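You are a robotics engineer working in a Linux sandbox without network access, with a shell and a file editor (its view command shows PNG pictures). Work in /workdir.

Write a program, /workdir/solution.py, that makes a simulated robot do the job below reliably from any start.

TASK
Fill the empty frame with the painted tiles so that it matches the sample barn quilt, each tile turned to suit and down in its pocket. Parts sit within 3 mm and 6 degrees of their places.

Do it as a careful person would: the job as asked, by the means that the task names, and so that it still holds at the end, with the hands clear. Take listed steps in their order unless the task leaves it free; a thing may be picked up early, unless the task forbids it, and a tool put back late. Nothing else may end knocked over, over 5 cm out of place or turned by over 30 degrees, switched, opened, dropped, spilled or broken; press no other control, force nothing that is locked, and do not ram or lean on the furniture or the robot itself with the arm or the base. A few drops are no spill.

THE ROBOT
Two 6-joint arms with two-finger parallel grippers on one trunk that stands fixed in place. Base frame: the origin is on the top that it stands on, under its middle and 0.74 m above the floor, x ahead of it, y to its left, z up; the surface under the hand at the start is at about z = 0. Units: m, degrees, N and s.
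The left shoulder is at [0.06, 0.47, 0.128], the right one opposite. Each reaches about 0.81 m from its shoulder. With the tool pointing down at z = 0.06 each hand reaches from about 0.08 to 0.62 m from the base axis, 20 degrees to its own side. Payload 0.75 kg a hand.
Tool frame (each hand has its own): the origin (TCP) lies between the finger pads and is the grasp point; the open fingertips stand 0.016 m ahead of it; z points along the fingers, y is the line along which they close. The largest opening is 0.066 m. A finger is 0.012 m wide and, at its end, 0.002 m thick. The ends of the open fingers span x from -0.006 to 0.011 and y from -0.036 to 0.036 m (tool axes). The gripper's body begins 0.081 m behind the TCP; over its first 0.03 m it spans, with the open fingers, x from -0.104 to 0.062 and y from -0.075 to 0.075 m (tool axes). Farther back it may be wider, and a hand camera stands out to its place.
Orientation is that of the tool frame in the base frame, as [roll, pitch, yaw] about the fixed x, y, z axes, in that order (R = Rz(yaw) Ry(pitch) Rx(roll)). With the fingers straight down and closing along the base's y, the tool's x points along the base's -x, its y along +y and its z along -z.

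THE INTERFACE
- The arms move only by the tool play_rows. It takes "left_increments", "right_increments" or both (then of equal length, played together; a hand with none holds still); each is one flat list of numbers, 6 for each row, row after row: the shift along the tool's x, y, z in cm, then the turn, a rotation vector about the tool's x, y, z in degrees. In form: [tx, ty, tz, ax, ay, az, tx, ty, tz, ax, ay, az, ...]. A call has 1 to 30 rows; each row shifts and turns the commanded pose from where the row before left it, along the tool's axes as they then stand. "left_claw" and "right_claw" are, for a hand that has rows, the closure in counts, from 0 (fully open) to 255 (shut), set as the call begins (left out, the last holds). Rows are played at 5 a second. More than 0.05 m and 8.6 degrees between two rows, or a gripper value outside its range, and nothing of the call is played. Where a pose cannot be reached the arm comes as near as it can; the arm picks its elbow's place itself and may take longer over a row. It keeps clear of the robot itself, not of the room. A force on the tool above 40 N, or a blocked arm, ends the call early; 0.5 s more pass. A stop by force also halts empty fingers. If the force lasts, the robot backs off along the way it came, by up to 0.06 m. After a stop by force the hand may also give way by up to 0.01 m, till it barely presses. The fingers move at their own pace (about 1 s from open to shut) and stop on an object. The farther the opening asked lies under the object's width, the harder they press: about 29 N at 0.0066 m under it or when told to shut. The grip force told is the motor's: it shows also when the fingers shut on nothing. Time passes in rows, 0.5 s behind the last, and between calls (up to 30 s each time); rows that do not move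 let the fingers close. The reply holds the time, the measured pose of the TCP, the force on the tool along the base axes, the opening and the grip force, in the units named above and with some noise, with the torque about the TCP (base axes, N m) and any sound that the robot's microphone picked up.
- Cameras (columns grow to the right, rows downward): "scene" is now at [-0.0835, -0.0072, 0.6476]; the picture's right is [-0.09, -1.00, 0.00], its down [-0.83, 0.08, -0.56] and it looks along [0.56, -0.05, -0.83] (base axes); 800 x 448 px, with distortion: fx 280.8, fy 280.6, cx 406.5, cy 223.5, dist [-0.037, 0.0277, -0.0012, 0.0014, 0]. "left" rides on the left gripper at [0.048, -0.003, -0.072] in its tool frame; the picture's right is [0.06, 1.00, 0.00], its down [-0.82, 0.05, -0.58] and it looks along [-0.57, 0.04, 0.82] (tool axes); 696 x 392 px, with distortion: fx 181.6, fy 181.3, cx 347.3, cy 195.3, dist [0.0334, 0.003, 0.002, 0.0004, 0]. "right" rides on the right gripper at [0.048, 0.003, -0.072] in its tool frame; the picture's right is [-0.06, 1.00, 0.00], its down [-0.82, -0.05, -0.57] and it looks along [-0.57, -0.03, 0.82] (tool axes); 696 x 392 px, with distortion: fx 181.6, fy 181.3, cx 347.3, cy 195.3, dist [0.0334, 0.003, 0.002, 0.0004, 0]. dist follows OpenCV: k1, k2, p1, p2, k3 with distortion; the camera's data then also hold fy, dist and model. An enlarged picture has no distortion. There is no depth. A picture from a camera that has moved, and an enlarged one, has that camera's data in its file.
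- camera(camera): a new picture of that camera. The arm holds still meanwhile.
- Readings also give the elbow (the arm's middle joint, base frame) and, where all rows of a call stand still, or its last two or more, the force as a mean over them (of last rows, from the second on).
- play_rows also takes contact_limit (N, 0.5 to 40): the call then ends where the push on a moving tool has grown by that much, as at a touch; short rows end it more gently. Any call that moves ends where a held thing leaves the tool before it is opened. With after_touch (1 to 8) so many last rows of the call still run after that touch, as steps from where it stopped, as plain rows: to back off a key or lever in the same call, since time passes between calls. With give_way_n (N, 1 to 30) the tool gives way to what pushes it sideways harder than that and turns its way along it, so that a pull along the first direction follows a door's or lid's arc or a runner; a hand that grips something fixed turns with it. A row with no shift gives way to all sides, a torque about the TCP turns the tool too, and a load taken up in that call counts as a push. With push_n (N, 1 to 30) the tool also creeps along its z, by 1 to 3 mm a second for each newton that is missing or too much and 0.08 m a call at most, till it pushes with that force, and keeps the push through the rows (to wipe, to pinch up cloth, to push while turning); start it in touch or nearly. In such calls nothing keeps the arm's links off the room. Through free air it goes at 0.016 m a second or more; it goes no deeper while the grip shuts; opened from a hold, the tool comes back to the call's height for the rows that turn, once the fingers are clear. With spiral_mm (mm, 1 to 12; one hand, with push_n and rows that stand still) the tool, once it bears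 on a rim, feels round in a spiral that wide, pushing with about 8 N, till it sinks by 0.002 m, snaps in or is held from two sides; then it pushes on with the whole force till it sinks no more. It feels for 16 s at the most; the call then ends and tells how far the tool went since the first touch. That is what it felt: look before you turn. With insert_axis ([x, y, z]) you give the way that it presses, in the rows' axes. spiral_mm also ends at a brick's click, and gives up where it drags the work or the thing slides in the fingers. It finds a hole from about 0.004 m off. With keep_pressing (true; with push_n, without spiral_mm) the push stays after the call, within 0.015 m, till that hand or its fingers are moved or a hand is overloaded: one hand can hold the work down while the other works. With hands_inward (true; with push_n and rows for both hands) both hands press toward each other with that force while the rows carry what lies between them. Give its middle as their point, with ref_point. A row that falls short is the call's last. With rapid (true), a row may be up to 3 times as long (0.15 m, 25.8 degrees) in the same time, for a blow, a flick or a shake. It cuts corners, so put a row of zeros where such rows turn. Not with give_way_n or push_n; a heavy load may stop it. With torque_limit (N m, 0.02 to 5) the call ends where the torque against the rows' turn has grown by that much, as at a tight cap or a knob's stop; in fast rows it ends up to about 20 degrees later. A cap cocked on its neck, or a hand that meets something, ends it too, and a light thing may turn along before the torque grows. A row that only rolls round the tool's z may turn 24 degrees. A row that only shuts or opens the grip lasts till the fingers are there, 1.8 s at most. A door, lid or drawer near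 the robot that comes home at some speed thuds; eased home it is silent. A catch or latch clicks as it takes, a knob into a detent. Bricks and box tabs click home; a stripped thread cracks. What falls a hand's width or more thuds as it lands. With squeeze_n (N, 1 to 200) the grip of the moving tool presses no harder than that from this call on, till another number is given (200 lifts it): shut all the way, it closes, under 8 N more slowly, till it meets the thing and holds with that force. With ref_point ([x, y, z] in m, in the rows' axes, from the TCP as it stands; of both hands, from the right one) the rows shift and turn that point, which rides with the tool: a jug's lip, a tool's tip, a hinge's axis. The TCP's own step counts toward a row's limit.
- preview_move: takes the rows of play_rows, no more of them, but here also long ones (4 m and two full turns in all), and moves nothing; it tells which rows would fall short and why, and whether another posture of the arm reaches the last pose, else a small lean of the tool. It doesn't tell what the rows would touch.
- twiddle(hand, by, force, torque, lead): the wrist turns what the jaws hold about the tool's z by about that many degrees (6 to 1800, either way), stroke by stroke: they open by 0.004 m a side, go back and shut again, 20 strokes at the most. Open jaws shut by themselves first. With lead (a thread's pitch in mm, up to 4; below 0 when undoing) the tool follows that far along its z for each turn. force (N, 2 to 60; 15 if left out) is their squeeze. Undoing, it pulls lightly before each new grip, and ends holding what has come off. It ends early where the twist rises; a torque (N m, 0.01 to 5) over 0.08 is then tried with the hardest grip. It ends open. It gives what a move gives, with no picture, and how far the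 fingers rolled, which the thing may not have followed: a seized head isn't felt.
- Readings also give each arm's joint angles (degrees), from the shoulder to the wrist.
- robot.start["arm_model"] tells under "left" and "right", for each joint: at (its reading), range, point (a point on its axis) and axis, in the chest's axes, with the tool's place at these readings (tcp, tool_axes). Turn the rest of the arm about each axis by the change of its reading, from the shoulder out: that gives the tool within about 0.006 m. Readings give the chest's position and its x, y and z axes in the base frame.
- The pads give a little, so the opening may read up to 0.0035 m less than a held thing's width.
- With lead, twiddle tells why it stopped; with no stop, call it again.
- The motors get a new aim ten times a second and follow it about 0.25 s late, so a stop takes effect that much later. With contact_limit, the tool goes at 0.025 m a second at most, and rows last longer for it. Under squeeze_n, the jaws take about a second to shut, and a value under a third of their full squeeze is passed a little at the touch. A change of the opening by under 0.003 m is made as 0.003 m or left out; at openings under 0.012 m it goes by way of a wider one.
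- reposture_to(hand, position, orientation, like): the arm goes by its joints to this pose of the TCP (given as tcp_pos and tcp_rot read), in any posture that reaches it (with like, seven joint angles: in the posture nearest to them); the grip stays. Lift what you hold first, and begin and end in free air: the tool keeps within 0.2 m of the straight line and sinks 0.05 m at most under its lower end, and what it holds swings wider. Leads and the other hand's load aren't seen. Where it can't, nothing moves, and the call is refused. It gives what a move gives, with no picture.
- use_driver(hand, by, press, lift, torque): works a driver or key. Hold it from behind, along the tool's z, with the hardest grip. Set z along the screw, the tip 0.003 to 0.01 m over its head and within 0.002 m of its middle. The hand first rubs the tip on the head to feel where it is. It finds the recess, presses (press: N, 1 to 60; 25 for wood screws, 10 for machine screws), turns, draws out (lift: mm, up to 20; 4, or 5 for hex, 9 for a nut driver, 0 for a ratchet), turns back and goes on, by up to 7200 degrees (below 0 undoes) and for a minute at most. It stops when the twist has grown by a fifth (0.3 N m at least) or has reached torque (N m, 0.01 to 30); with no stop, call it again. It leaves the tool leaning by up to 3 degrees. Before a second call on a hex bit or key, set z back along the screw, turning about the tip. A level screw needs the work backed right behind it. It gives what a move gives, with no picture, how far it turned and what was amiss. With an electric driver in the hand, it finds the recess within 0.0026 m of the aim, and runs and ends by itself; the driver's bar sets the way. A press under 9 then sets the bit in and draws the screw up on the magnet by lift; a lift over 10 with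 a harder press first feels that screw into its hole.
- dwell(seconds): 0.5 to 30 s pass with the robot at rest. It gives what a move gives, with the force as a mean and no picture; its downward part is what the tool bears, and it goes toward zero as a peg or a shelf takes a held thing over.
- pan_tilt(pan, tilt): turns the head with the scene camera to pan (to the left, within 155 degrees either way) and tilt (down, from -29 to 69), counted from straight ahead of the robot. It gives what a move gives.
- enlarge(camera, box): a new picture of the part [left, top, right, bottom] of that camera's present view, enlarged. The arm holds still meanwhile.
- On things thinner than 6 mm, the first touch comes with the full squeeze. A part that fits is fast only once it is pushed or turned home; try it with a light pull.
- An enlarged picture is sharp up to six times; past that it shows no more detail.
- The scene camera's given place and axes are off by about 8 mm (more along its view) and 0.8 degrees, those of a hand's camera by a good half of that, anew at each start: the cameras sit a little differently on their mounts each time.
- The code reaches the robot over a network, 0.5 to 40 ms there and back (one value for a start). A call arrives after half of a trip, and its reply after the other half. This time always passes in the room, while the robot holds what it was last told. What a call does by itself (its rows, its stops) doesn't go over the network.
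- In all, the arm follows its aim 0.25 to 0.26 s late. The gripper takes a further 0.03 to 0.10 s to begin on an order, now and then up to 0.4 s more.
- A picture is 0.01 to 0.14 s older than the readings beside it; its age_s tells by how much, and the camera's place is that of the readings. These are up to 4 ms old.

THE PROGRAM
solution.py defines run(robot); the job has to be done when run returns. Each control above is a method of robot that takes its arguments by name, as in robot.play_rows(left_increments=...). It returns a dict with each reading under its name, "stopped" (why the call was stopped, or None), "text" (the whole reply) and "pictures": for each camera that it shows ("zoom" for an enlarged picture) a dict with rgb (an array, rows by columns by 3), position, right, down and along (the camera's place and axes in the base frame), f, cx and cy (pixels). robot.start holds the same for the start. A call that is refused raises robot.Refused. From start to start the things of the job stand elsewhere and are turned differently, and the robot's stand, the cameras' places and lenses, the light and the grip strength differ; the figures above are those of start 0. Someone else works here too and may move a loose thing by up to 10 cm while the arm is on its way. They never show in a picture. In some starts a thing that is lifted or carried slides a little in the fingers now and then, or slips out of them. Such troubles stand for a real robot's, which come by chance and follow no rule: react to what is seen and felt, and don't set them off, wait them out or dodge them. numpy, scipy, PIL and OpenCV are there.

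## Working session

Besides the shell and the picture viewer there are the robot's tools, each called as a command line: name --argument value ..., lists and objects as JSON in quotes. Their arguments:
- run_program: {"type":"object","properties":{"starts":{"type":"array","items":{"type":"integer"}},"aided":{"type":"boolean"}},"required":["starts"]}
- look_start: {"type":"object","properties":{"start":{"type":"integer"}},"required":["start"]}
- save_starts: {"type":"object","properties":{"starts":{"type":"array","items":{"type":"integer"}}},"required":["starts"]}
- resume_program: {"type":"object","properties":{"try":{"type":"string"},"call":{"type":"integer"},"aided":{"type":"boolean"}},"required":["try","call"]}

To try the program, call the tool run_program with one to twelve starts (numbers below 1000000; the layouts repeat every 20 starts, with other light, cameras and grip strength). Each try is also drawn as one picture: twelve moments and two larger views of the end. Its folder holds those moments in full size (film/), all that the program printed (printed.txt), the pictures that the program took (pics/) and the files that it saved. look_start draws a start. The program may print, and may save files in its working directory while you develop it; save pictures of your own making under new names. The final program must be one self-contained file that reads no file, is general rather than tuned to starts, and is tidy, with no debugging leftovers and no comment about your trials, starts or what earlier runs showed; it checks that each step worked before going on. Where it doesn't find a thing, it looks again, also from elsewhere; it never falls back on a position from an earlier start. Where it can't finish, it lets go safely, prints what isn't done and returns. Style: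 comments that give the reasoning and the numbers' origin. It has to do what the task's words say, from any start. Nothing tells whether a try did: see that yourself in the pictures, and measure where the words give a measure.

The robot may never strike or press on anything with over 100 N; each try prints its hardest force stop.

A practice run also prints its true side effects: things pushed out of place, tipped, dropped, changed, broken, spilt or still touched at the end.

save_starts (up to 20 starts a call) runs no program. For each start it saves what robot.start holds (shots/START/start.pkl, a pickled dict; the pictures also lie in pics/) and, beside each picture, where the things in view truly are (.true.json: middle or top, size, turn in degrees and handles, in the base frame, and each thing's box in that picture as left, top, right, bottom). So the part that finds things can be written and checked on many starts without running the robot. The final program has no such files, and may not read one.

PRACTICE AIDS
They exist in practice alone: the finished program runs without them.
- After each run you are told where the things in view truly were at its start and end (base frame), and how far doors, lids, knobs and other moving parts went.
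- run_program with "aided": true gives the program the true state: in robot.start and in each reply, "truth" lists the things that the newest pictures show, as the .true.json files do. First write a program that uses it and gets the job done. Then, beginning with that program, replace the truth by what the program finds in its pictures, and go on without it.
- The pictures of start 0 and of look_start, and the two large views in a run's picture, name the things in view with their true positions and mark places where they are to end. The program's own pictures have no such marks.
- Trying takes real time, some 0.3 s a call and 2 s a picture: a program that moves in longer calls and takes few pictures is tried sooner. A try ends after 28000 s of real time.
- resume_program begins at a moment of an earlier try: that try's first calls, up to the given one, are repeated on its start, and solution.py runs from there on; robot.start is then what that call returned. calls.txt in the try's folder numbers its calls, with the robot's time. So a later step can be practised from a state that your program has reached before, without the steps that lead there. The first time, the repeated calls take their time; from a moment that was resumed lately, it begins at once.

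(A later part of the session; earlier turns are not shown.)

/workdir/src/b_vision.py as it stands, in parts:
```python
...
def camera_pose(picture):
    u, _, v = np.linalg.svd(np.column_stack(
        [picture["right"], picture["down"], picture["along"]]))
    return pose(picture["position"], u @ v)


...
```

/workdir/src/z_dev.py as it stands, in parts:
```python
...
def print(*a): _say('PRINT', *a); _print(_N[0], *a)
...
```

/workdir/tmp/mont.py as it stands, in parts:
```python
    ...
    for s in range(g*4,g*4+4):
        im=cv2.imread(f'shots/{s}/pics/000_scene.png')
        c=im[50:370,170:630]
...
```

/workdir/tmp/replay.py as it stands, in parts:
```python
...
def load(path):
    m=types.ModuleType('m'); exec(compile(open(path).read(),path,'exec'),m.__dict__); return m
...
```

View /workdir/tmp/m20.png

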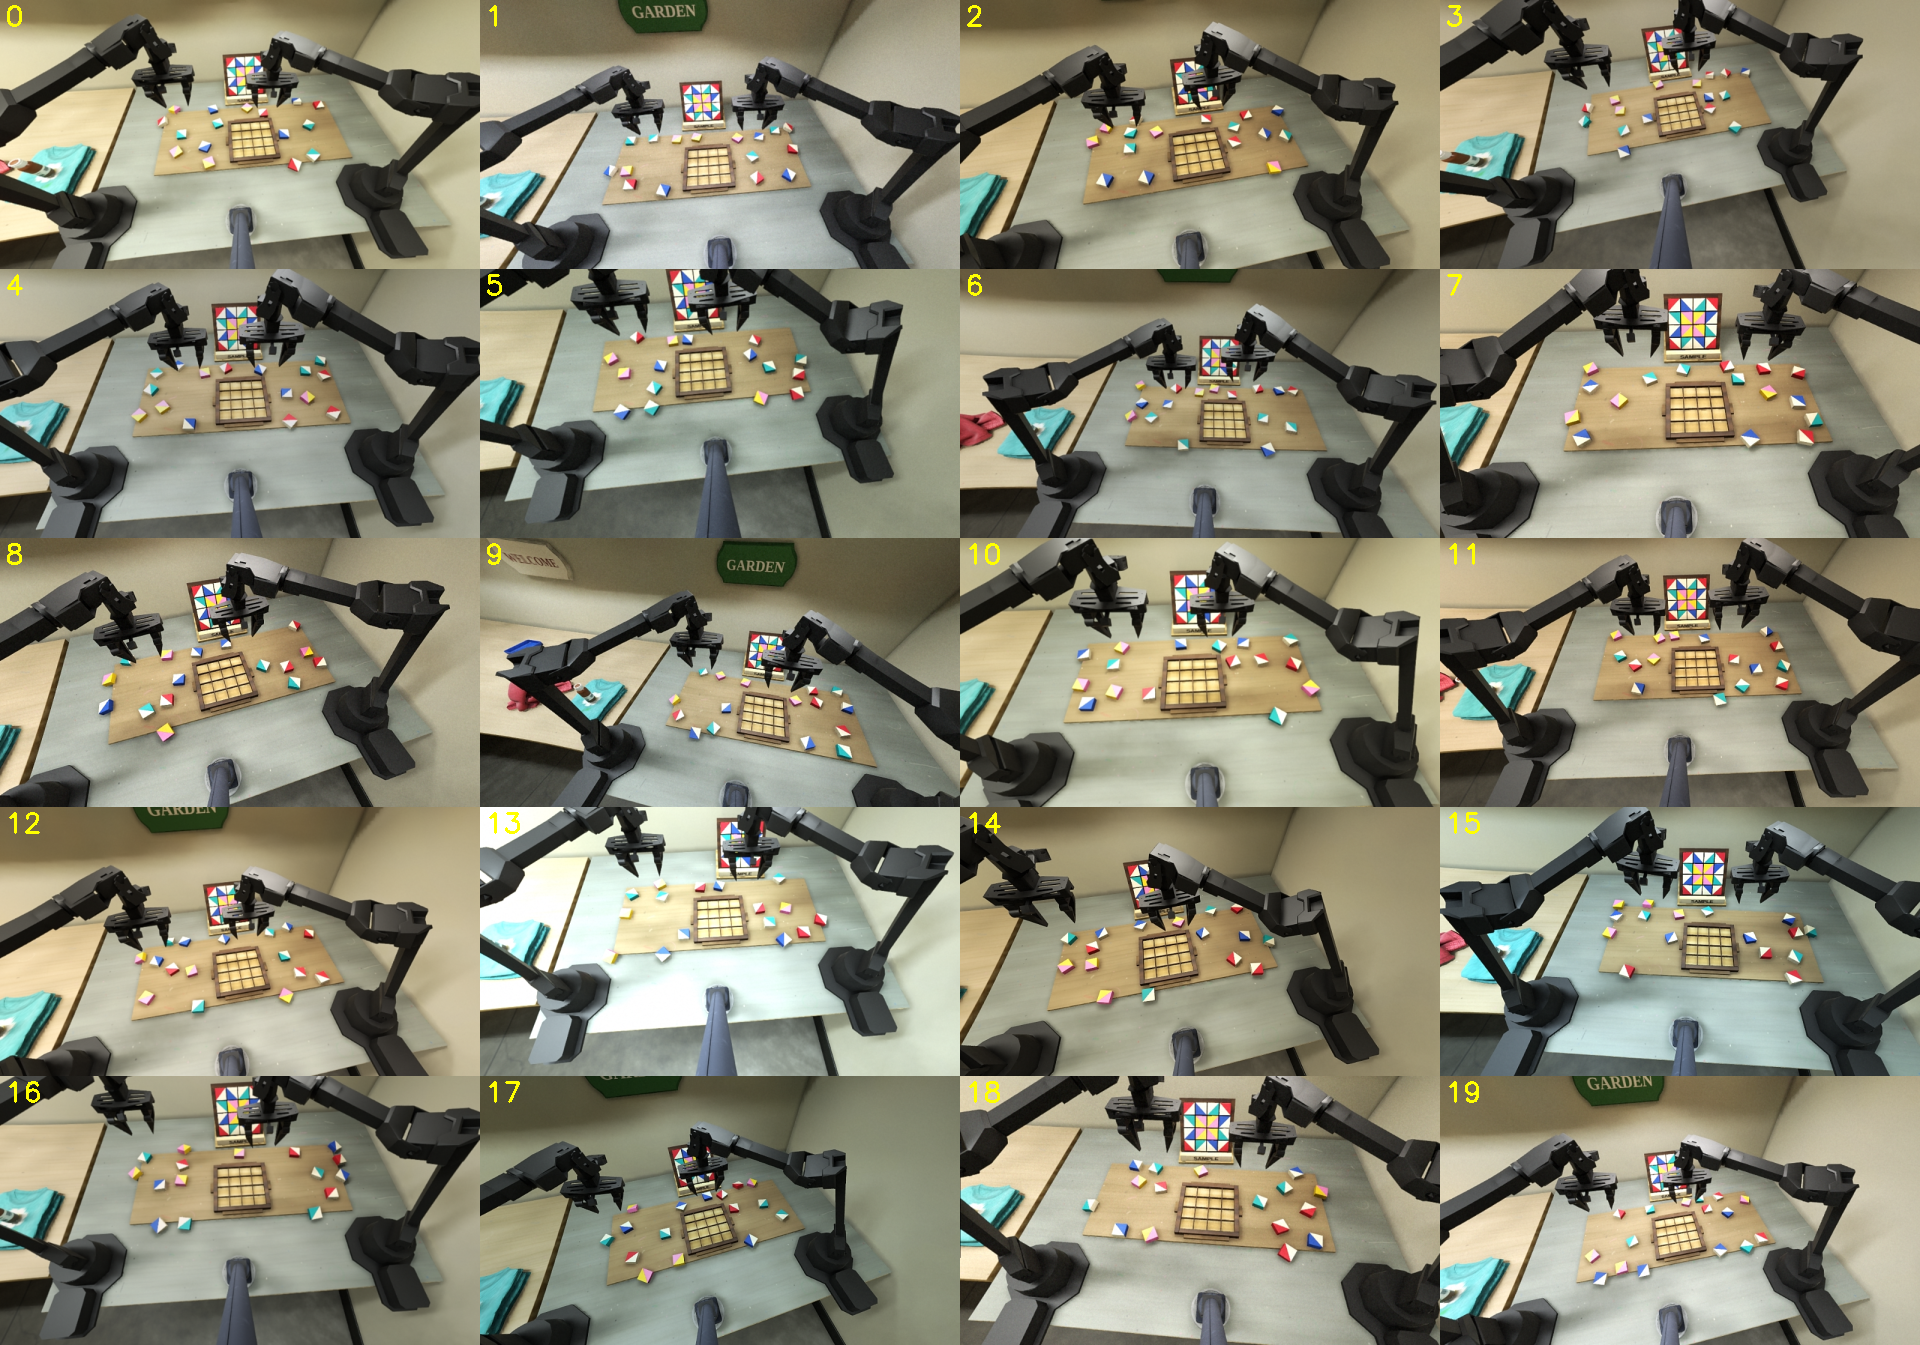

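```bash
cd /workdir && python - <<'E'
import cv2,numpy as np,glob,json
ims=[]
for s in range(20):
    f=f'shots/{s}/pics/000_scene.png'; c=json.load(open(f.replace('.png','.json')))
    im=cv2.imread(f)
    xs=np.arange(0.8,-0.25,-0.0025); ys=np.arange(-0.35,-0.8,-0.0025)
    Y,X=np.meshgrid(ys,xs); P=np.dstack([X,Y,0*X]).reshape(-1,3)
    R=np.array([c['right'],c['down'],c['along']]); L=(P-c['position'])@R.T
    K=np.array([[c['f'],0,c['cx']],[0,c.get('fy',c['f']),c['cy']],[0,0,1]])
    px=cv2.projectPoints(L,np.zeros(3),np.zeros(3),K,np.array(c['dist']))[0].reshape(*X.shape,2).astype(np.float32)
    o=cv2.remap(im,px,None,cv2.INTER_LINEAR); o=np.clip((o.astype(float)-o.mean())*2+128,0,255).astype(np.uint8)
    for y,col in ((-0.55,(0,255,0)),(-0.6,(0,0,255)),(-0.65,(255,0,0))):
        j=int(round((-0.35-y)/0.0025)); o[::6,j]=col
    cv2.putText(o,str(s),(5,25),0,0.9,(0,255,255),2); ims.append(o)
cv2.imwrite('tmp/m20.png',np.vstack([np.hstack(ims[i*10:i*10+10]) for i in range(2)]))
E
```

```text
(no output)
```

View /workdir/tmp/m20.png

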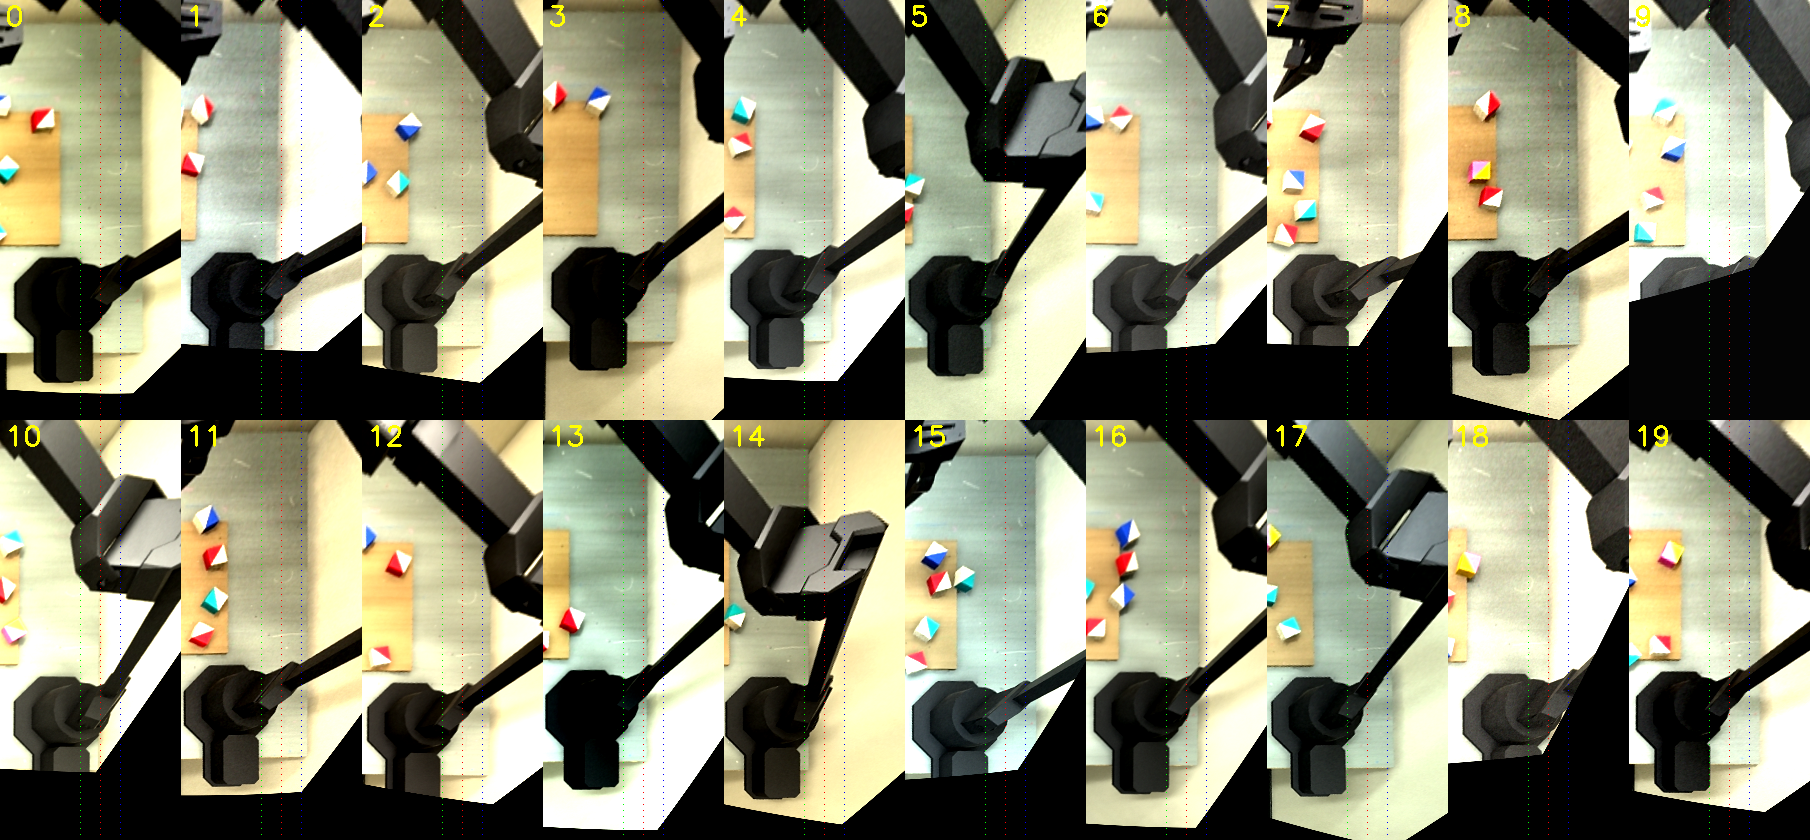

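```bash
cd /workdir && cat tmp/tries.py; python tmp/tries.py '012_*' | cut -c1-200 | head -60
```

```text
"""tries.py GLOB [all]: one line per insertion attempt."""
import sys,glob,re
n=f=0
for d in sorted(glob.glob('runs/'+sys.argv[1])):
    cur=None
    for l in open(d+'/trace.txt'):
        if ' TRY ' in l: cur=[l.strip()]
        elif cur and 'slide' in l: cur.append(l.strip())
        elif cur and ('RESULT' in l or 'PRINT' in l):
            z=[float(x) for x in re.search(r'RESULT.* z \[(.*?)\]',l).group(1).split()] if 'RESULT' in l else [99]
            n+=1; bad=max(z)>6.1; f+=bad
            if bad or 'all' in sys.argv: print(d[9:],cur[0],len(cur)-1,re.sub(r' +',' ',l[l.find('change'):].strip()),'FAIL'*bad)
            cur=None
print(n,f)
start24 261 TRY (3, 0) left close y el 77 tilt 17 1 4 change [ 0.9 0.1 -1.5 0.1 0.3 0.5] RESULT gap [0.6 0.1] far [0.7 0.8] z [3.8 5.1 5.1 6.4] yaw -0.3 FAIL
start24 268 TRY (3, 0) left close y el 76 tilt 20 1.5 4 change [ 0.7 0.1 -1.3 0.2 0.7 0.3] RESULT gap [0.7 0.2] far [0.5 0.7] z [3.6 5.1 4.8 6.3] yaw -0.2 FAIL
start25 242 TRY (2, 2) left close y el 80 tilt 16 1 10 change [-3. 0.9 1.3 -2.5 -6.3 -0.3] RESULT gap [-4.9 6.1] far [ 6.3 -5.6] z [ 8.6 5.4 12.1 8.8] yaw -0.7 FAIL
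start25 297 TRY (3, 0) right close x el 63 tilt 17 1 4 change [ 0.1 -0. -0.2 -0.5 -2.2 0.2] RESULT gap [ 0.1 -4.5] far [1. 5.4] z [10.9 11.5 10. 10.6] yaw -0.1 FAIL
start25 325 TRY (3, 1) left close y el 91 tilt 6 1 10 change [-2.9 -0.4 -2. -1.7 20.4 0.3] RESULT gap [-4.4 0.4] far [8. 0.3] z [12.9 -0.2 13. -0.1] yaw -0.5 FAIL
start25 338 TRY (3, 1) left close y el 86 tilt 1 1.5 10 change [-3.1 0.5 -1.7 2.4 13.6 -0.2] RESULT gap [-4.7 1.4] far [ 7.2 -1.6] z [12.5 4.3 15.5 7.4] yaw -1.4 FAIL
start25 351 TRY (3, 1) left close y el 96 tilt 22 1 12 change [-3. 0. -1. 0.1 10.4 -0.1] RESULT gap [-3.9 3.4] far [ 5.5 -2.8] z [12.1 6.3 13.9 8.1] yaw -0.5 FAIL
start25 366 TRY (3, 1) left close y el 98 tilt 36 2 13  FAIL
start26 153 TRY (1, 2) right close x el 111 tilt 27 1 7 change [-0.1 -0.1 -0.1 -0. 2.9 -0.5] RESULT gap [0.8 2.9] far [ 0.5 -1.8] z [3.5 5. 7.3 8.8] yaw 0.3 FAIL
start26 163 TRY (1, 2) right close x el 107 tilt 23 1.5 5 change [ 0.3 0. 0.1 0. -3.3 0.4] RESULT gap [0.8 1.4] far [-0.3 0.1] z [5.3 6.4 4.5 5.6] yaw -0.7 FAIL
start26 171 TRY (1, 2) right close x el 105 tilt 20 1 5 change [ 0.1 0. -0.1 0.1 0.1 -0. ] RESULT gap [0.3 1.6] far [ 0.8 -0.6] z [4.8 5.9 6.4 7.6] yaw 0.0 FAIL
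start26 179 TRY (1, 2) right close x el 107 tilt 24 2 5 change [ 0.1 -0. -0.3 0.6 -1.2 -0.2] RESULT gap [0.3 0.4] far [0.6 0.7] z [5.8 6.6 6.4 7.2] yaw -0.1 FAIL
start28 43 TRY (0, 0) right close x el 66 tilt 17 1 4 change [ 0.1 -0. -0.2 0.2 -0.7 -0.1] RESULT gap [-2.6 -2.4] far [3.8 3.2] z [11.2 11.5 10.9 11.3] yaw 0.2 FAIL
start3 43 TRY (0, 0) right close x el 65 tilt 17 1 4 change [ 0.2 0. -0.3 0.1 0.2 0.2] RESULT gap [-0.7 -1.2] far [1.7 2.3] z [5.2 5.9 5.9 6.6] yaw -0.1 FAIL
start3 50 TRY (0, 0) right close x el 66 tilt 19 1.5 6 change [ 0.1 -0. -0.1 0. -0. 0.1] RESULT gap [-4.8 -2.3] far [5.6 3.5] z [10.5 11.2 11. 11.6] yaw -0.3 FAIL
start3 59 TRY (0, 0) right close x el 66 tilt 19 1 4 change [ 0.2 0. -0.2 -0. 0.1 0.1] RESULT gap [ 0.1 -0.4] far [0.9 1.5] z [4.7 5.8 5.8 6.9] yaw -0.1 FAIL
start3 66 TRY (0, 0) right close x el 65 tilt 18 2 4 change [ 0.2 0. -0.3 0.1 0.4 0.2] RESULT gap [-1.7 -2.3] far [2.6 3.4] z [4.6 5.5 5.5 6.4] yaw -0.1 FAIL
start3 94 TRY (0, 0) left close x el 66 tilt 23 1 6 change [ 0.1 0.1 -0.5 0.3 -1.1 -0.3] RESULT gap [0.2 3.3] far [ 0.7 -2.2] z [7.6 8.5 8.4 9.3] yaw -0.1 FAIL
start3 103 TRY (0, 0) left close x el 67 tilt 24 1.5 5 change [ 0. 0.1 -0.3 0.1 -0.1 -0.1] RESULT gap [0.8 3.8] far [ 0.3 -2.8] z [6.7 7.8 8.4 9.5] yaw 0.0 FAIL
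start3 111 TRY (0, 0) left close x el 66 tilt 24 1 4 change [-0. 0.1 -0.4 0.2 0.8 -0.2] RESULT gap [1.7 3.1] far [-0.6 -2. ] z [5.9 7. 8. 9. ] yaw 0.0 FAIL
start3 118 TRY (0, 0) left close x el 67 tilt 23 2 5 change [-0.1 0. -0.3 0.3 1.2 -0. ] RESULT gap [-0.2 2.6] far [ 1.2 -1.5] z [4.7 5.6 7. 7.9] yaw -0.0 FAIL
start3 217 TRY (1, 0) left close y el 65 tilt 16 1 9 change [-0.4 -0. -0.6 -0.6 6.1 0.2] RESULT gap [-1.6 1.3] far [ 2.7 -0.4] z [7.8 4.9 8.7 5.8] yaw -0.1 FAIL
start3 362 TRY (2, 2) right close x el 98 tilt 8 1 5 change [-0.6 -0.1 -0.8 -1.1 11.2 0.4] RESULT gap [ 0. -2.1] far [0.6 3.9] z [7.7 8.2 1. 1.5] yaw -0.4 FAIL
start31 226 TRY (2, 2) left close x el 69 tilt 27 1 7 change [ 0.1 0. -0.4 -0.1 0.4 -0.1] RESULT gap [-0.2 2. ] far [ 1.2 -0.9] z [5.1 5.9 6.8 7.6] yaw 0.1 FAIL
149 24
```

```bash
cd /workdir && python - <<'E'
import json
for s in range(20):
    t=json.load(open(f'shots/{s}/pics/000_scene.true.json'))
    if s==0: print(type(t), (t if isinstance(t,list) else list(t.items()))[:1])
    T=t if isinstance(t,list) else t.get('things',t)
    names=[(x.get('name'),x.get('middle') or x.get('top')) for x in T if 'tile' not in x.get('name','')]
    print(s,names)
E
```

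```text
<class 'dict'> [('time_s', 0.0)]
0 []
1 []
2 []
3 []
4 []
5 []
6 []
7 []
8 []
9 []
10 []
11 []
12 []
13 []
14 []
15 []
16 []
17 []
18 []
19 []
```

```bash
cd /workdir && python - <<'E'
import json
t=json.load(open('shots/0/pics/000_scene.true.json')); print({k:(v if not isinstance(v,list) else v[:1]) for k,v in t.items()})
edge=[-705,-595,-660,-690,-620,-565,-650,-680,-675,-690,-600,-665,-650,-610,-560,-675,-635,-660,-610,-675]
for s in range(20):
    t=json.load(open(f'shots/{s}/pics/000_scene.true.json'))
    T=[v for v in t.values() if isinstance(v,list)][0]
    print(s,edge[s],[(x['name'][:14],x.get('middle') or x.get('top'),x.get('turn')) for x in T if 'tile' not in x['name']])
E
python tmp/tries.py '012_*' all | python -c "
import sys,re,collections
c=collections.defaultdict(lambda:[0,0]); first=collections.defaultdict(lambda:[0,0])
for l in sys.stdin:
    m=re.search(r'el (\d+) tilt (\d+) (\S+)',l)
    if not m: continue
    el,t=int(m[1]),int(m[2]); k=(min(el//10*10,90), 0 if t<9 else 1 if t<16 else 2)
    c[k][0]+=1; c[k][1]+='FAIL' in l
for k in sorted(c): print(k,c[k])
"; grep -h "INSERT\|PICK" runs/012_*/trace.txt | awk '{ if ($2=="INSERT") print "I",$7; else print "P",$(NF-2)}' | sort | uniq -c
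```

```text
{'time_s': 0.0, 'things': [{'name': 'pink and yellow tile', 'centre': [0.281, 0.244, 0.018], 'size': [0.04, 0.04, 0.018], 'yaw': -145.0, 'tilt': 0, 'foot_top_z': [0.009, 0.027], 'box': [282, 242, 306, 265]}]}
0 -705 []
1 -595 []
2 -660 []
3 -690 []
4 -620 []
5 -565 []
6 -650 []
7 -680 []
8 -675 []
9 -690 []
10 -600 []
11 -665 []
12 -650 []
13 -610 []
14 -560 []
15 -675 []
16 -635 []
17 -660 []
18 -610 []
19 -675 []
(40, 2) [1, 0]
(50, 2) [8, 0]
(60, 0) [5, 0]
(60, 1) [3, 0]
(60, 2) [30, 12]
(70, 0) [16, 0]
(70, 1) [6, 0]
(70, 2) [24, 2]
(80, 0) [18, 1]
(80, 1) [1, 0]
(80, 2) [3, 1]
(90, 0) [23, 2]
(90, 1) [4, 0]
(90, 2) [7, 6]
     27 I -10
     14 I -20
     66 I 0
     17 I 10
      6 I 20
     27 P -10
     14 P -20
      1 P -30
     70 P 0
     18 P 10
      6 P 20
```

```bash
cd /workdir && grep -n "PRINT\|STOPPED" runs/012_*/trace.txt | grep -v start25 | cut -c1-220; grep -n -B14 -A16 "left the tool\|STOPPED" runs/012_start28/trace.txt | grep -v headtile | cut -c1-230 | head -60
```

```text
runs/012_start21/trace.txt:348:272 PRINT Looking again: the tile does not lie flat in its pocket
runs/012_start21/trace.txt:460:338 PRINT The quilt is complete.
runs/012_start22/trace.txt:54:53 PRINT Looking again: the blue tile is not where it was
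runs/012_start22/trace.txt:456:344 PRINT The quilt is complete.
runs/012_start24/trace.txt:228:176 PRINT Looking again: the blue tile is not where it was
runs/012_start24/trace.txt:475:341 PRINT The quilt is complete.
runs/012_start26/trace.txt:237:186 PRINT Looking again: the tile does not go into its pocket
runs/012_start26/trace.txt:256:200 PRINT Looking again: the pink tile is not where it was
runs/012_start26/trace.txt:534:395 PRINT The quilt is complete.
runs/012_start28/trace.txt:243:196 PRINT Looking again: the left arm would meet a joint's limit
runs/012_start28/trace.txt:394:307 STOPPED stopped in row 15 (left hand): the held thing left the tool; the commanded pose is now the measured one
runs/012_start28/trace.txt:395:307 PRINT Looking again: the left arm stopped: stopped in row 15 (left hand): the held thing left the tool; the commanded pose is now the measured one
runs/012_start28/trace.txt:509:377 PRINT The quilt is complete.
runs/012_start3/trace.txt:82:72 PRINT Looking again: the tile does not go into its pocket
runs/012_start3/trace.txt:150:125 PRINT Looking again: the tile does not go into its pocket
runs/012_start3/trace.txt:631:479 PRINT The quilt is complete.
runs/012_start31/trace.txt:452:342 PRINT The quilt is complete.
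380-297   claw 43 42.9 0.6 [243.4  -6.9  27.7]
381-298   move l [243.  -7.  56.] err [ 0.8  0.2 -0.2  0.1  0.  -0.2] el 70 F [-0.7, 0.2, -4.4] gap 42.9  2
382-299     tile 1.0 52 [-0.6 -0.3  0.  -0.4  0.5  0. ] z 33.1
383-299 CONFIRM True
384-299 PICK left teal [509. 274.  22.] tilt 1 3 -10 t 609.7
385-301   move l [509. 274.  70.] err [ 0.4 -0.2  0.1 -0.2 -0.   0.2] el 84 F [-8.8, 4.1, -1.5] gap 55.9  4
386-302     tile 0.35 23 [  5.9  -1.9 -15.7 -17.3 -33.1  -6. ] z 6.5
387-302     tile 0.28 23 [ 2.1 -5.3 -0.5 15.4  3.7 10.8] z 21.7
388-302     tile 1.0 66 [-0.5  1.   3.8  0.1  0.9 -4.3] z 25.9
389-303   move l [506. 272.  35.] err [ 0.3 -0.3  0.4 -0.  -0.1  0.1] el 87 F [1.0, -1.6, 2.6] gap 55.9  1
390-304     tile 1.0 66 [-0.  -0.1 -0.   0.2 -0.3 -0. ] z 25.9
391-305   move l [506. 272.  20.] err [ 0.1  0.3  0.4 -0.1 -0.3  0.2] el 89 F [0.9, -0.8, 2.8] gap 55.9 fine 1
392-306   claw 0 38.9 21.4 [505.9 272.1  20. ]
393-306 INSERT (3, 1) left lean -10 yaw -90
394:307 STOPPED stopped in row 15 (left hand): the held thing left the tool; the commanded pose is now the measured one
395:307 PRINT Looking again: the left arm stopped: stopped in row 15 (left hand): the held thing left the tool; the commanded pose is now the measured one
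396-308   claw 12 11.8 0.0 [378.  199.3  71.2]
397-309   move l [378. 199. 100.] err [-0.7  0.3 -2.1  0.3  0.3 -0.2] el 100 F [-0.2, -0.9, -3.7] gap 11.8  2
398-311   move l [270. 420. 240.] err [-0.1  0.6  0.1 -0.   0.   0.1] el 109 F [1.5, 0.3, -4.0] gap 11.8  2
```

```bash
cd /workdir && sed -n 398,440p runs/012_start28/trace.txt | grep -v headtile | cut -c1-230; echo; sed -n 228,262p runs/012_start28/trace.txt | grep -v headtile | cut -c1-230; echo; sed -n 328,366p runs/012_start21/trace.txt | grep -v headtile | cut -c1-230
```

```text
311   move l [270. 420. 240.] err [-0.1  0.6  0.1 -0.   0.   0.1] el 109 F [1.5, 0.3, -4.0] gap 11.8  2
314 survey 13 3 b359,87,22/1 t409,247,27/1 r496,-443,25/1
314 PICK left teal [409. 247.  27.] tilt 1 0 -10 t 637.2
315   move l [409. 247.  70.] err [ 0.5  0.4  1.2 -0.1 -0.1 -0.1] el 97 F [-4.9, 4.4, -0.9] gap 56.2  2
316     tile 0.28 23 [  3.7   1.  -12.1  -1.6 -26.3  27. ] z 14.8
316     tile 0.92 61 [ 0.3 -0.6 -0.9  1.4  0.4  1.4] z 26.1
317   move l [410. 247.  35.] err [ 0.1 -0.4  1.3  0.  -0.2 -0.2] el 99 F [0.5, -0.3, 3.5] gap 56.2  1
318     tile 0.89 59 [-0.4 -0.3  0.1 -0.1  0.5  0.2] z 26.2
319   move l [410. 247.  20.] err [ 0.2 -0.6 -0.3 -0.1 -0.1  0.1] el 100 F [1.0, -0.9, 2.2] gap 56.2 fine 1
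320   claw 0 38.9 20.8 [409.6 246.7  18.7]
320 INSERT (3, 1) left lean -10 yaw 0
321   move l [246. -51.  58.] err [-2.5 -0.6  0.5 -0.1 -0.1 -0.2] el 64 F [-0.5, -1.0, 2.3] gap 38.9  3
322     tile 1.0 54 [-0.2  0.1  0.9  0.4  0.1  0.4] z 65.3
322   held [-1.4 -0.  -7.1] change [ 0.  -0.  -0.9 -0.5  0.1 -0.3] 
322   frame l 0.88 53 [-0.8  0.8 -0.1 -0.2 -0.  -0.1]
322 TRY (3, 1) left close y el 64 tilt 14 1
323   slide 1 gap [1.1 2.7] far [ 0.  -1.3] z [22.5 24.6 26.6 28.7] yaw 0.1 err [-1.  -0.6  1.5] el 66 F [1.2, -7.7, 1.6]
324   slide 1 gap [1.8 2.6] far [-0.6 -1.2] z [14.  16.2 18.3 20.5] yaw 0.0 err [-0.3 -0.4  0.6] el 67 F [1.1, -2.4, 2.1]
325   slide 1 gap [1.7 2.4] far [-0.6 -0.9] z [ 9.1 11.2 13.3 15.4] yaw 0.2 err [-0.4 -0.2  0.9] el 67 F [0.9, -1.4, 2.2]
326   slide 2 gap [0.7 1.6] far [ 0.5 -0.3] z [ 6.5  8.7 10.7 12.9] yaw 0.0 err [2.8 0.5 1.3] el 68 F [2.5, -8.2, 1.3]
327   slide 2 gap [0.5 1.4] far [0.7 0. ] z [ 3.9  6.2  8.2 10.5] yaw 0.0 err [ 2.6  0.8 -0.2] el 69 F [0.7, 1.4, 1.8]
328   slide 3 gap [ 0.2 -0.1] far [0.8 1.2] z [0.6 1.6 1.7 2.7] yaw 0.1 err [-0.1  0.4  2.1] el 62 F [-4.4, 11.9, 1.9]
329     tile 0.95 38 [-0.2  0.1  0.3 -0.4 -0.3 -0.2] z 34.5
329   held [-1.3  0.  -7.4] change [ 0.1  0.  -0.3  0.4 -0.3  0.2] RESULT gap [0.6 0.4] far [0.6 0.6] z [0.2 1.5 1.6 2.9] yaw -0.1
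330   claw 43 42.9 0.2 [244.  -51.5  28.1]
331   move l [244. -52.  56.] err [ 0.2  0.4 -1.1 -0.   0.   0. ] el 59 F [0.0, -0.5, -3.7] gap 42.9  2
332     tile 0.96 50 [ 0.1 -0.4  0.6 -0.2 -0.2 -0. ] z 33.5
332 CONFIRM True
332 PICK left blue [359.  87.  22.] tilt 1 0 -10 t 678.3
334   move l [359.  87.  70.] err [-0.1  0.2  0.4 -0.1  0.2  0. ] el 65 F [-7.3, 8.5, -0.9] gap 55.9  3

185   slide 1 gap [2.1 1.8] far [-1.  -0.4] z [20.8 24.8 22.9 26.9] yaw -0.3 err [ 0.2 -0.4 -0.3] el 86 F [1.1, 0.4, 3.6]
186   slide 1 gap [2.1 1.7] far [-0.9 -0.4] z [13.7 17.7 15.8 19.9] yaw -0.1 err [ 0.1 -0.5  0.2] el 86 F [1.5, 0.6, 3.1]
187   slide 1 gap [1.9 1.6] far [-0.7 -0.4] z [ 8.3 12.3 10.4 14.4] yaw -0.1 err [-0.1 -0.5  0. ] el 87 F [1.3, 0.6, 2.1]
188   slide 2 gap [ 0.6 -0.8] far [0.7 2. ] z [ 5.6  9.5  7.5 11.4] yaw -0.0 err [-1.4  1.4  0.1] el 87 F [3.2, 4.2, 1.3]
189   slide 3 gap [0.3 0.4] far [0.6 0.7] z [0.9 2.  1.9 3.1] yaw -0.1 err [0.  0.  2.4] el 84 F [-7.2, -6.9, 3.7]
190     tile 1.0 38 [ 0.  -0.   0.1  0.4 -0.2 -0. ] z 35.3
190   held [ 2.4 -0.1 -5.9] change [ 0.  -0.  -0.1 -0.4 -0.2 -0.1] RESULT gap [0.7 0.9] far [0.3 0.2] z [1.  2.3 2.4 3.7] yaw -0.1
191   claw 43 43.3 1.3 [ 334.6 -140.2   28.5]
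192   move r [ 335. -140.   57.] err [ 1.6  0.1 -1.6 -0.  -0.1 -0.2] el 81 F [1.4, 1.2, -4.8] gap 42.9  2
193     tile 1.0 50 [ 0.5 -0.3  0.1 -0.4 -0.3 -0.2] z 33.2
193 CONFIRM True
193 PICK left blue [320. 343.  19.] tilt 17 0 10 t 389.5
194   move r [ 270. -420.  240.] err [-1.   2.3  1.6  0.  -0.3  0.1] el 109 F [1.3, 1.1, -3.5] gap 42.9  3
195   move l [320. 341.  70.] err [ 1.5  0.1  1.1 -0.1 -0.3 -0.2] el 137 F [0.9, -0.3, 3.7] gap 55.9  2
196     tile 1.0 50 [ 0.4  2.5  4.  -0.3 -0.1 -0.3] z 22.8
196 PRINT Looking again: the left arm would meet a joint's limit
197   move l [270. 420. 240.] err [ 0.3 -0.1 -0.5 -0.  -0.  -0.2] el 108 F [-2.9, 1.3, -5.1] gap 55.9  2
200 survey 8 8 b321,345,18/17 t509,274,22/1 b358,87,23/1 r284,137,22/2 p486,119,26/1 p170,149,21/14 t327,-232,24/2 r495,-443,26/1
200 PICK left blue [321. 345.  18.] tilt 17 2 -10 t 406.8
201   move l [321. 344.  70.] err [ 1.4 -0.6  1.8 -0.1 -0.2  0.1] el 135 F [1.0, 0.4, 3.1] gap 55.9  2
202     tile 0.33 22 [  1.6   0.6  -0.6  -3.3 -10.    5.9] z 17.8
202     tile 1.0 66 [-3.2  1.5  4.2 -0.5  0.3 -0.5] z 22.6
203   move l [321. 347.  31.] err [ 0.  -0.   1.9 -0.1 -0.   0.1] el 139 F [0.8, 0.3, 3.9] gap 55.9  1
204     tile 1.0 66 [ 0.  -0.2 -0.6 -0.6 -0.2 -0.1] z 22.0
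205   move l [321. 342.  16.] err [ 1.   0.2  1.5 -0.1  0.1  0. ] el 140 F [1.9, -0.2, 3.7] gap 55.9 fine 1
206   move l [321. 342.  15.] err [ 1.2  0.3  0.6 -0.1  0.1  0.2] el 140 F [2.3, -0.4, 3.3] gap 55.9 fine 1
207   claw 0 38.9 21.3 [321.7 341.5  14.8]

258   move r [ 238. -169.   36.] err [ 0.1 -1.  -1.4 -0.3  0.3  0. ] el 97 F [0.6, 0.9, 2.7] gap 55.9  1
259     tile 0.97 64 [-0.1 -0.1  0.6 -0.3 -0.2  0.2] z 27.6
260   move r [ 238. -169.   22.] err [-0.3 -0.6 -1.2 -0.1 -0.   0.2] el 99 F [1.0, 1.2, 2.7] gap 55.9 fine 1
261   claw 0 38.9 21.3 [ 237.5 -169.6   20.3]
261 INSERT (3, 0) right lean -20 yaw 90
263   move r [250.  87.  56.] err [-0.7 -0.  -0.   0.1  0.1 -0.1] el 59 F [0.2, 2.0, 2.5] gap 38.9  3
264     tile 1.0 52 [ 0.3  0.3  0.4 -1.  -0.4  0.1] z 63.3
264   held [-2.3 -0.3 -7.3] change [-0.4 -0.3 -0.3  0.3  1.  -0.2] 
264   frame r 0.95 41 [-1.4  1.4 -0.5 -0.1  0.1  0. ]
264 TRY (3, 0) right close x el 59 tilt 17 1
265   slide 1 gap [1.4 1.4] far [-0.5 -0.1] z [24.3 26.5 26.4 28.6] yaw 0.3 err [-0.6  0.8  3.3] el 60 F [1.0, 6.0, 2.1]
266   slide 1 gap [1.2 1.4] far [-0.2 -0.1] z [13.7 15.7 15.8 17.8] yaw 0.2 err [-0.8  0.8  0.2] el 61 F [-0.3, 0.3, 1.5]
267   slide 1 gap [2.1 2.3] far [-1.  -1.2] z [ 8.4 10.4 10.6 12.6] yaw 0.1 err [ 0.  -0.2  0.2] el 61 F [0.5, 1.0, 2.5]
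268   slide 3 gap [ 0.4 -1.2] far [0.7 2.1] z [2.2 3.2 3.7 4.6] yaw -0.2 err [0.1 1.5 3.9] el 62 F [1.5, 3.5, 1.2]
269     tile 0.97 39 [-0.  -0.1  0.1  0.2 -0.2 -0.1] z 36.2
269   held [-2.2 -0.3 -7.4] change [ 0.1  0.  -0.2  0.3 -0.2  0.1] RESULT gap [ 1.3 -1.4] far [-0.1  2.2] z [2.5 3.5 3.8 4.8] yaw -0.3
270   claw 43 43.0 0.0 [247.3  90.9  28.8]
271   move r [247.  91.  57.] err [-0.5  0.6  0.8  0.2  0.1  0.3] el 59 F [1.1, 1.5, -3.3] gap 43.0  2
272     tile 0.96 50 [ 0.4  4.2 -3.  -0.5 -0.2 -0.3] z 32.2
272 CONFIRM False
272 PRINT Looking again: the tile does not lie flat in its pocket
273   move r [ 270. -420.  240.] err [ 0.1 -0.6  2.  -0.  -0.6 -0.1] el 107 F [1.0, 0.9, -2.8] gap 43.0  3
276 survey 12 4 r251,90,32/1 b451,-219,27/1 t348,-169,20/0 r503,-384,21/17
276 INSPECT (3, 0)
278   move l [249.  87.  59.] err [ 0.3  0.3  0.1 -0.1 -0.2  0.4] el 97 F [0.5, -1.3, 3.1] gap 49.9  2
279     tile 1.0 53 [-0.6  0.1  0.5 -0.1 -0.1 -0. ] z 33.8
279 CONFIRM True
```

```bash
cd /workdir && python - <<'E'
import re,glob,numpy as np,collections
# depth of the fingertips under the tile's top at first measurement, by lean
D=collections.defaultdict(list)
for d in sorted(glob.glob('runs/012_*')):
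    lean=None
    for l in open(d+'/trace.txt'):
        if ' PICK ' in l: lean=int(l.split()[-3]); first=True
        elif ' held ' in l and lean is not None and first:
            p=np.array(re.search(r'held \[(.*?)\]',l)[1].split(),float); ch=np.array(re.search(r'change \[(.*?)\]',l)[1].split(),float)
            a=np.radians(lean)
            D[abs(lean)].append((d[-2:],lean,p,ch)); first=False
for k in sorted(D):
    P=np.array([np.r_[x[2],x[3]] for x in D[k]])
    print(k,len(P),'dz mean/sd',P[:,5].mean().round(2),P[:,5].std().round(2),'dx sd',P[:,3].std().round(2),'pivot sd',P[:,7].std().round(2))
for s in sorted({x[0] for k in D for x in D[k]}):
    P=np.array([np.r_[x[2],x[3]] for k in D for x in D[k] if x[0]==s]); print(s,'dx',P[:,3].round(0).astype(int),'\n   dz',P[:,5].round(0).astype(int),'\n   piv',P[:,7].round(0).astype(int))
E
```

```text
Traceback (most recent call last):
  File "<stdin>", line 9, in <module>
TypeError: 'NoneType' object is not subscriptable
```

```bash
cd /workdir && cat > tmp/held.py <<'E'
import re,glob,sys,numpy as np,collections
D=collections.defaultdict(list)
for d in sorted(glob.glob('runs/'+sys.argv[1])):
    lean=None
    for l in open(d+'/trace.txt'):
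        if ' PICK ' in l: lean=int(l.split()[-3]); first=True
        elif ' held [' in l and lean is not None and first:
            p=np.array(re.search(r'held \[(.*?)\]',l)[1].split(),float); ch=np.array(re.search(r'change \[(.*?)\]',l)[1].split(),float)
            D[abs(lean)].append((d[9:],lean,p,ch)); first=False
for k in sorted(D):
    P=np.array([np.r_[x[2],x[3]] for x in D[k]])
    print(k,len(P),'z',P[:,2].mean().round(2),P[:,2].std().round(2),'dz mean/sd',P[:,5].mean().round(2),P[:,5].std().round(2),'dx sd',P[:,3].std().round(2),'pivot sd',P[:,7].std().round(2))
for s in sorted({x[0] for k in D for x in D[k]}):
    P=np.array([np.r_[x[2],x[3]] for k in D for x in D[k] if x[0]==s]); print(s,'dx',P[:,3].round(0).astype(int),'dz',P[:,5].round(0).astype(int),'piv',P[:,7].round(0).astype(int))
E
python tmp/held.py '012_*'; python - <<'E'
import pickle,numpy as np
s=pickle.load(open('/workdir/shots/0/start.pkl','rb')); print(s['arm_model']['left']['range'])
E
```

```text
0 66 z -6.65 1.44 dz mean/sd -0.57 1.14 dx sd 0.64 pivot sd 0.66
10 43 z -6.73 1.45 dz mean/sd -0.82 1.34 dx sd 0.8 pivot sd 0.68
20 20 z -6.47 1.98 dz mean/sd -0.76 1.64 dx sd 1.35 pivot sd 0.55
30 1 z -5.9 0.0 dz mean/sd -2.1 0.0 dx sd 0.0 pivot sd 0.0
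start21 dx [ 0  1  0  0  1 -1  0  0 -1  0  0  0 -2  0  0  0] dz [ 0  0  0 -2 -1 -1 -2 -1 -1  0  0  0 -2 -2 -1  0] piv [ 0  0  0  0  0  1  1  0 -2  1  1  0  0  0  1  1]
start22 dx [ 0  0  1  0  0  0  0  1  1  0 -1  0 -1  0  0  0] dz [ 0 -1 -1  0 -1 -1  0 -1  0 -1 -1 -1 -2 -2  0  0] piv [-1  0  0 -1  0  0 -1  0  0  0  0  0  1  1  0  0]
start24 dx [ 0  1  0  0  0  0  1  1  0  0  1  0  1  0  1 -2] dz [-1  0  0  0  0 -1 -1  0  0  0 -1 -1  0 -1  0 -2] piv [0 0 0 0 1 2 0 0 0 0 0 0 1 1 1 1]
start25 dx [ 0  0 -1  1  0  0  0  0 -1 -1  0  0  3  0] dz [-2 -1 -1 -1  0 -1 -2 -1 -1 -1 -1  1 -5  0] piv [ 0  0  0 -1  1 -1  0  0  0  1  0  1  3  0]
start26 dx [ 1 -1  0  2  0  0  0  0  0  0 -2  0  2 -3  4  2  0] dz [-1  0 -1  3 -1 -2  3 -3 -1 -2  4 -1  5 -4 -2  0 -1] piv [ 0  0  0 -2  0  1 -1  0  1  0 -2  0  1  0  0  0  1]
start28 dx [-1 -1  0 -1  0 -1  0  1  0  0 -1  0  0 -1 -1 -1] dz [ 0  0  0  0 -1  0 -2 -1 -1 -1 -2 -1 -1  0 -1  0] piv [ 0  0  0  0  0  0  1  1  1  0  1  0  0  0  1 -1]
start3 dx [ 0  0  0  0  0 -1 -1  0 -1 -2  0  0 -1  0 -1 -2  0 -1 -1] dz [-2  0 -1 -1 -1 -1 -1 -3  0 -1  0 -1 -1 -1 -1 -4 -1  0 -2] piv [ 0  0  0  0  0  1  0  0 -1  0  1  0  0  0  1 -1 -1  0  0]
start31 dx [ 0  1  0  0  0  0  0  0 -1  0 -1  0 -1  0  0 -1] dz [-1 -1  5 -1  0 -1 -1 -1 -1  2  0 -2  2 -1 -1 -1] piv [ 0  1 -2  0  0 -1  0  0  0  2 -1  0  0  0  1  0]
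[[-175.0, 175.0], [-104.0, 70.0], [0.0, 0.0], [2.0, 178.0], [-175.0, 175.0], [-105.0, 126.0], [-175.0, 175.0]]
```

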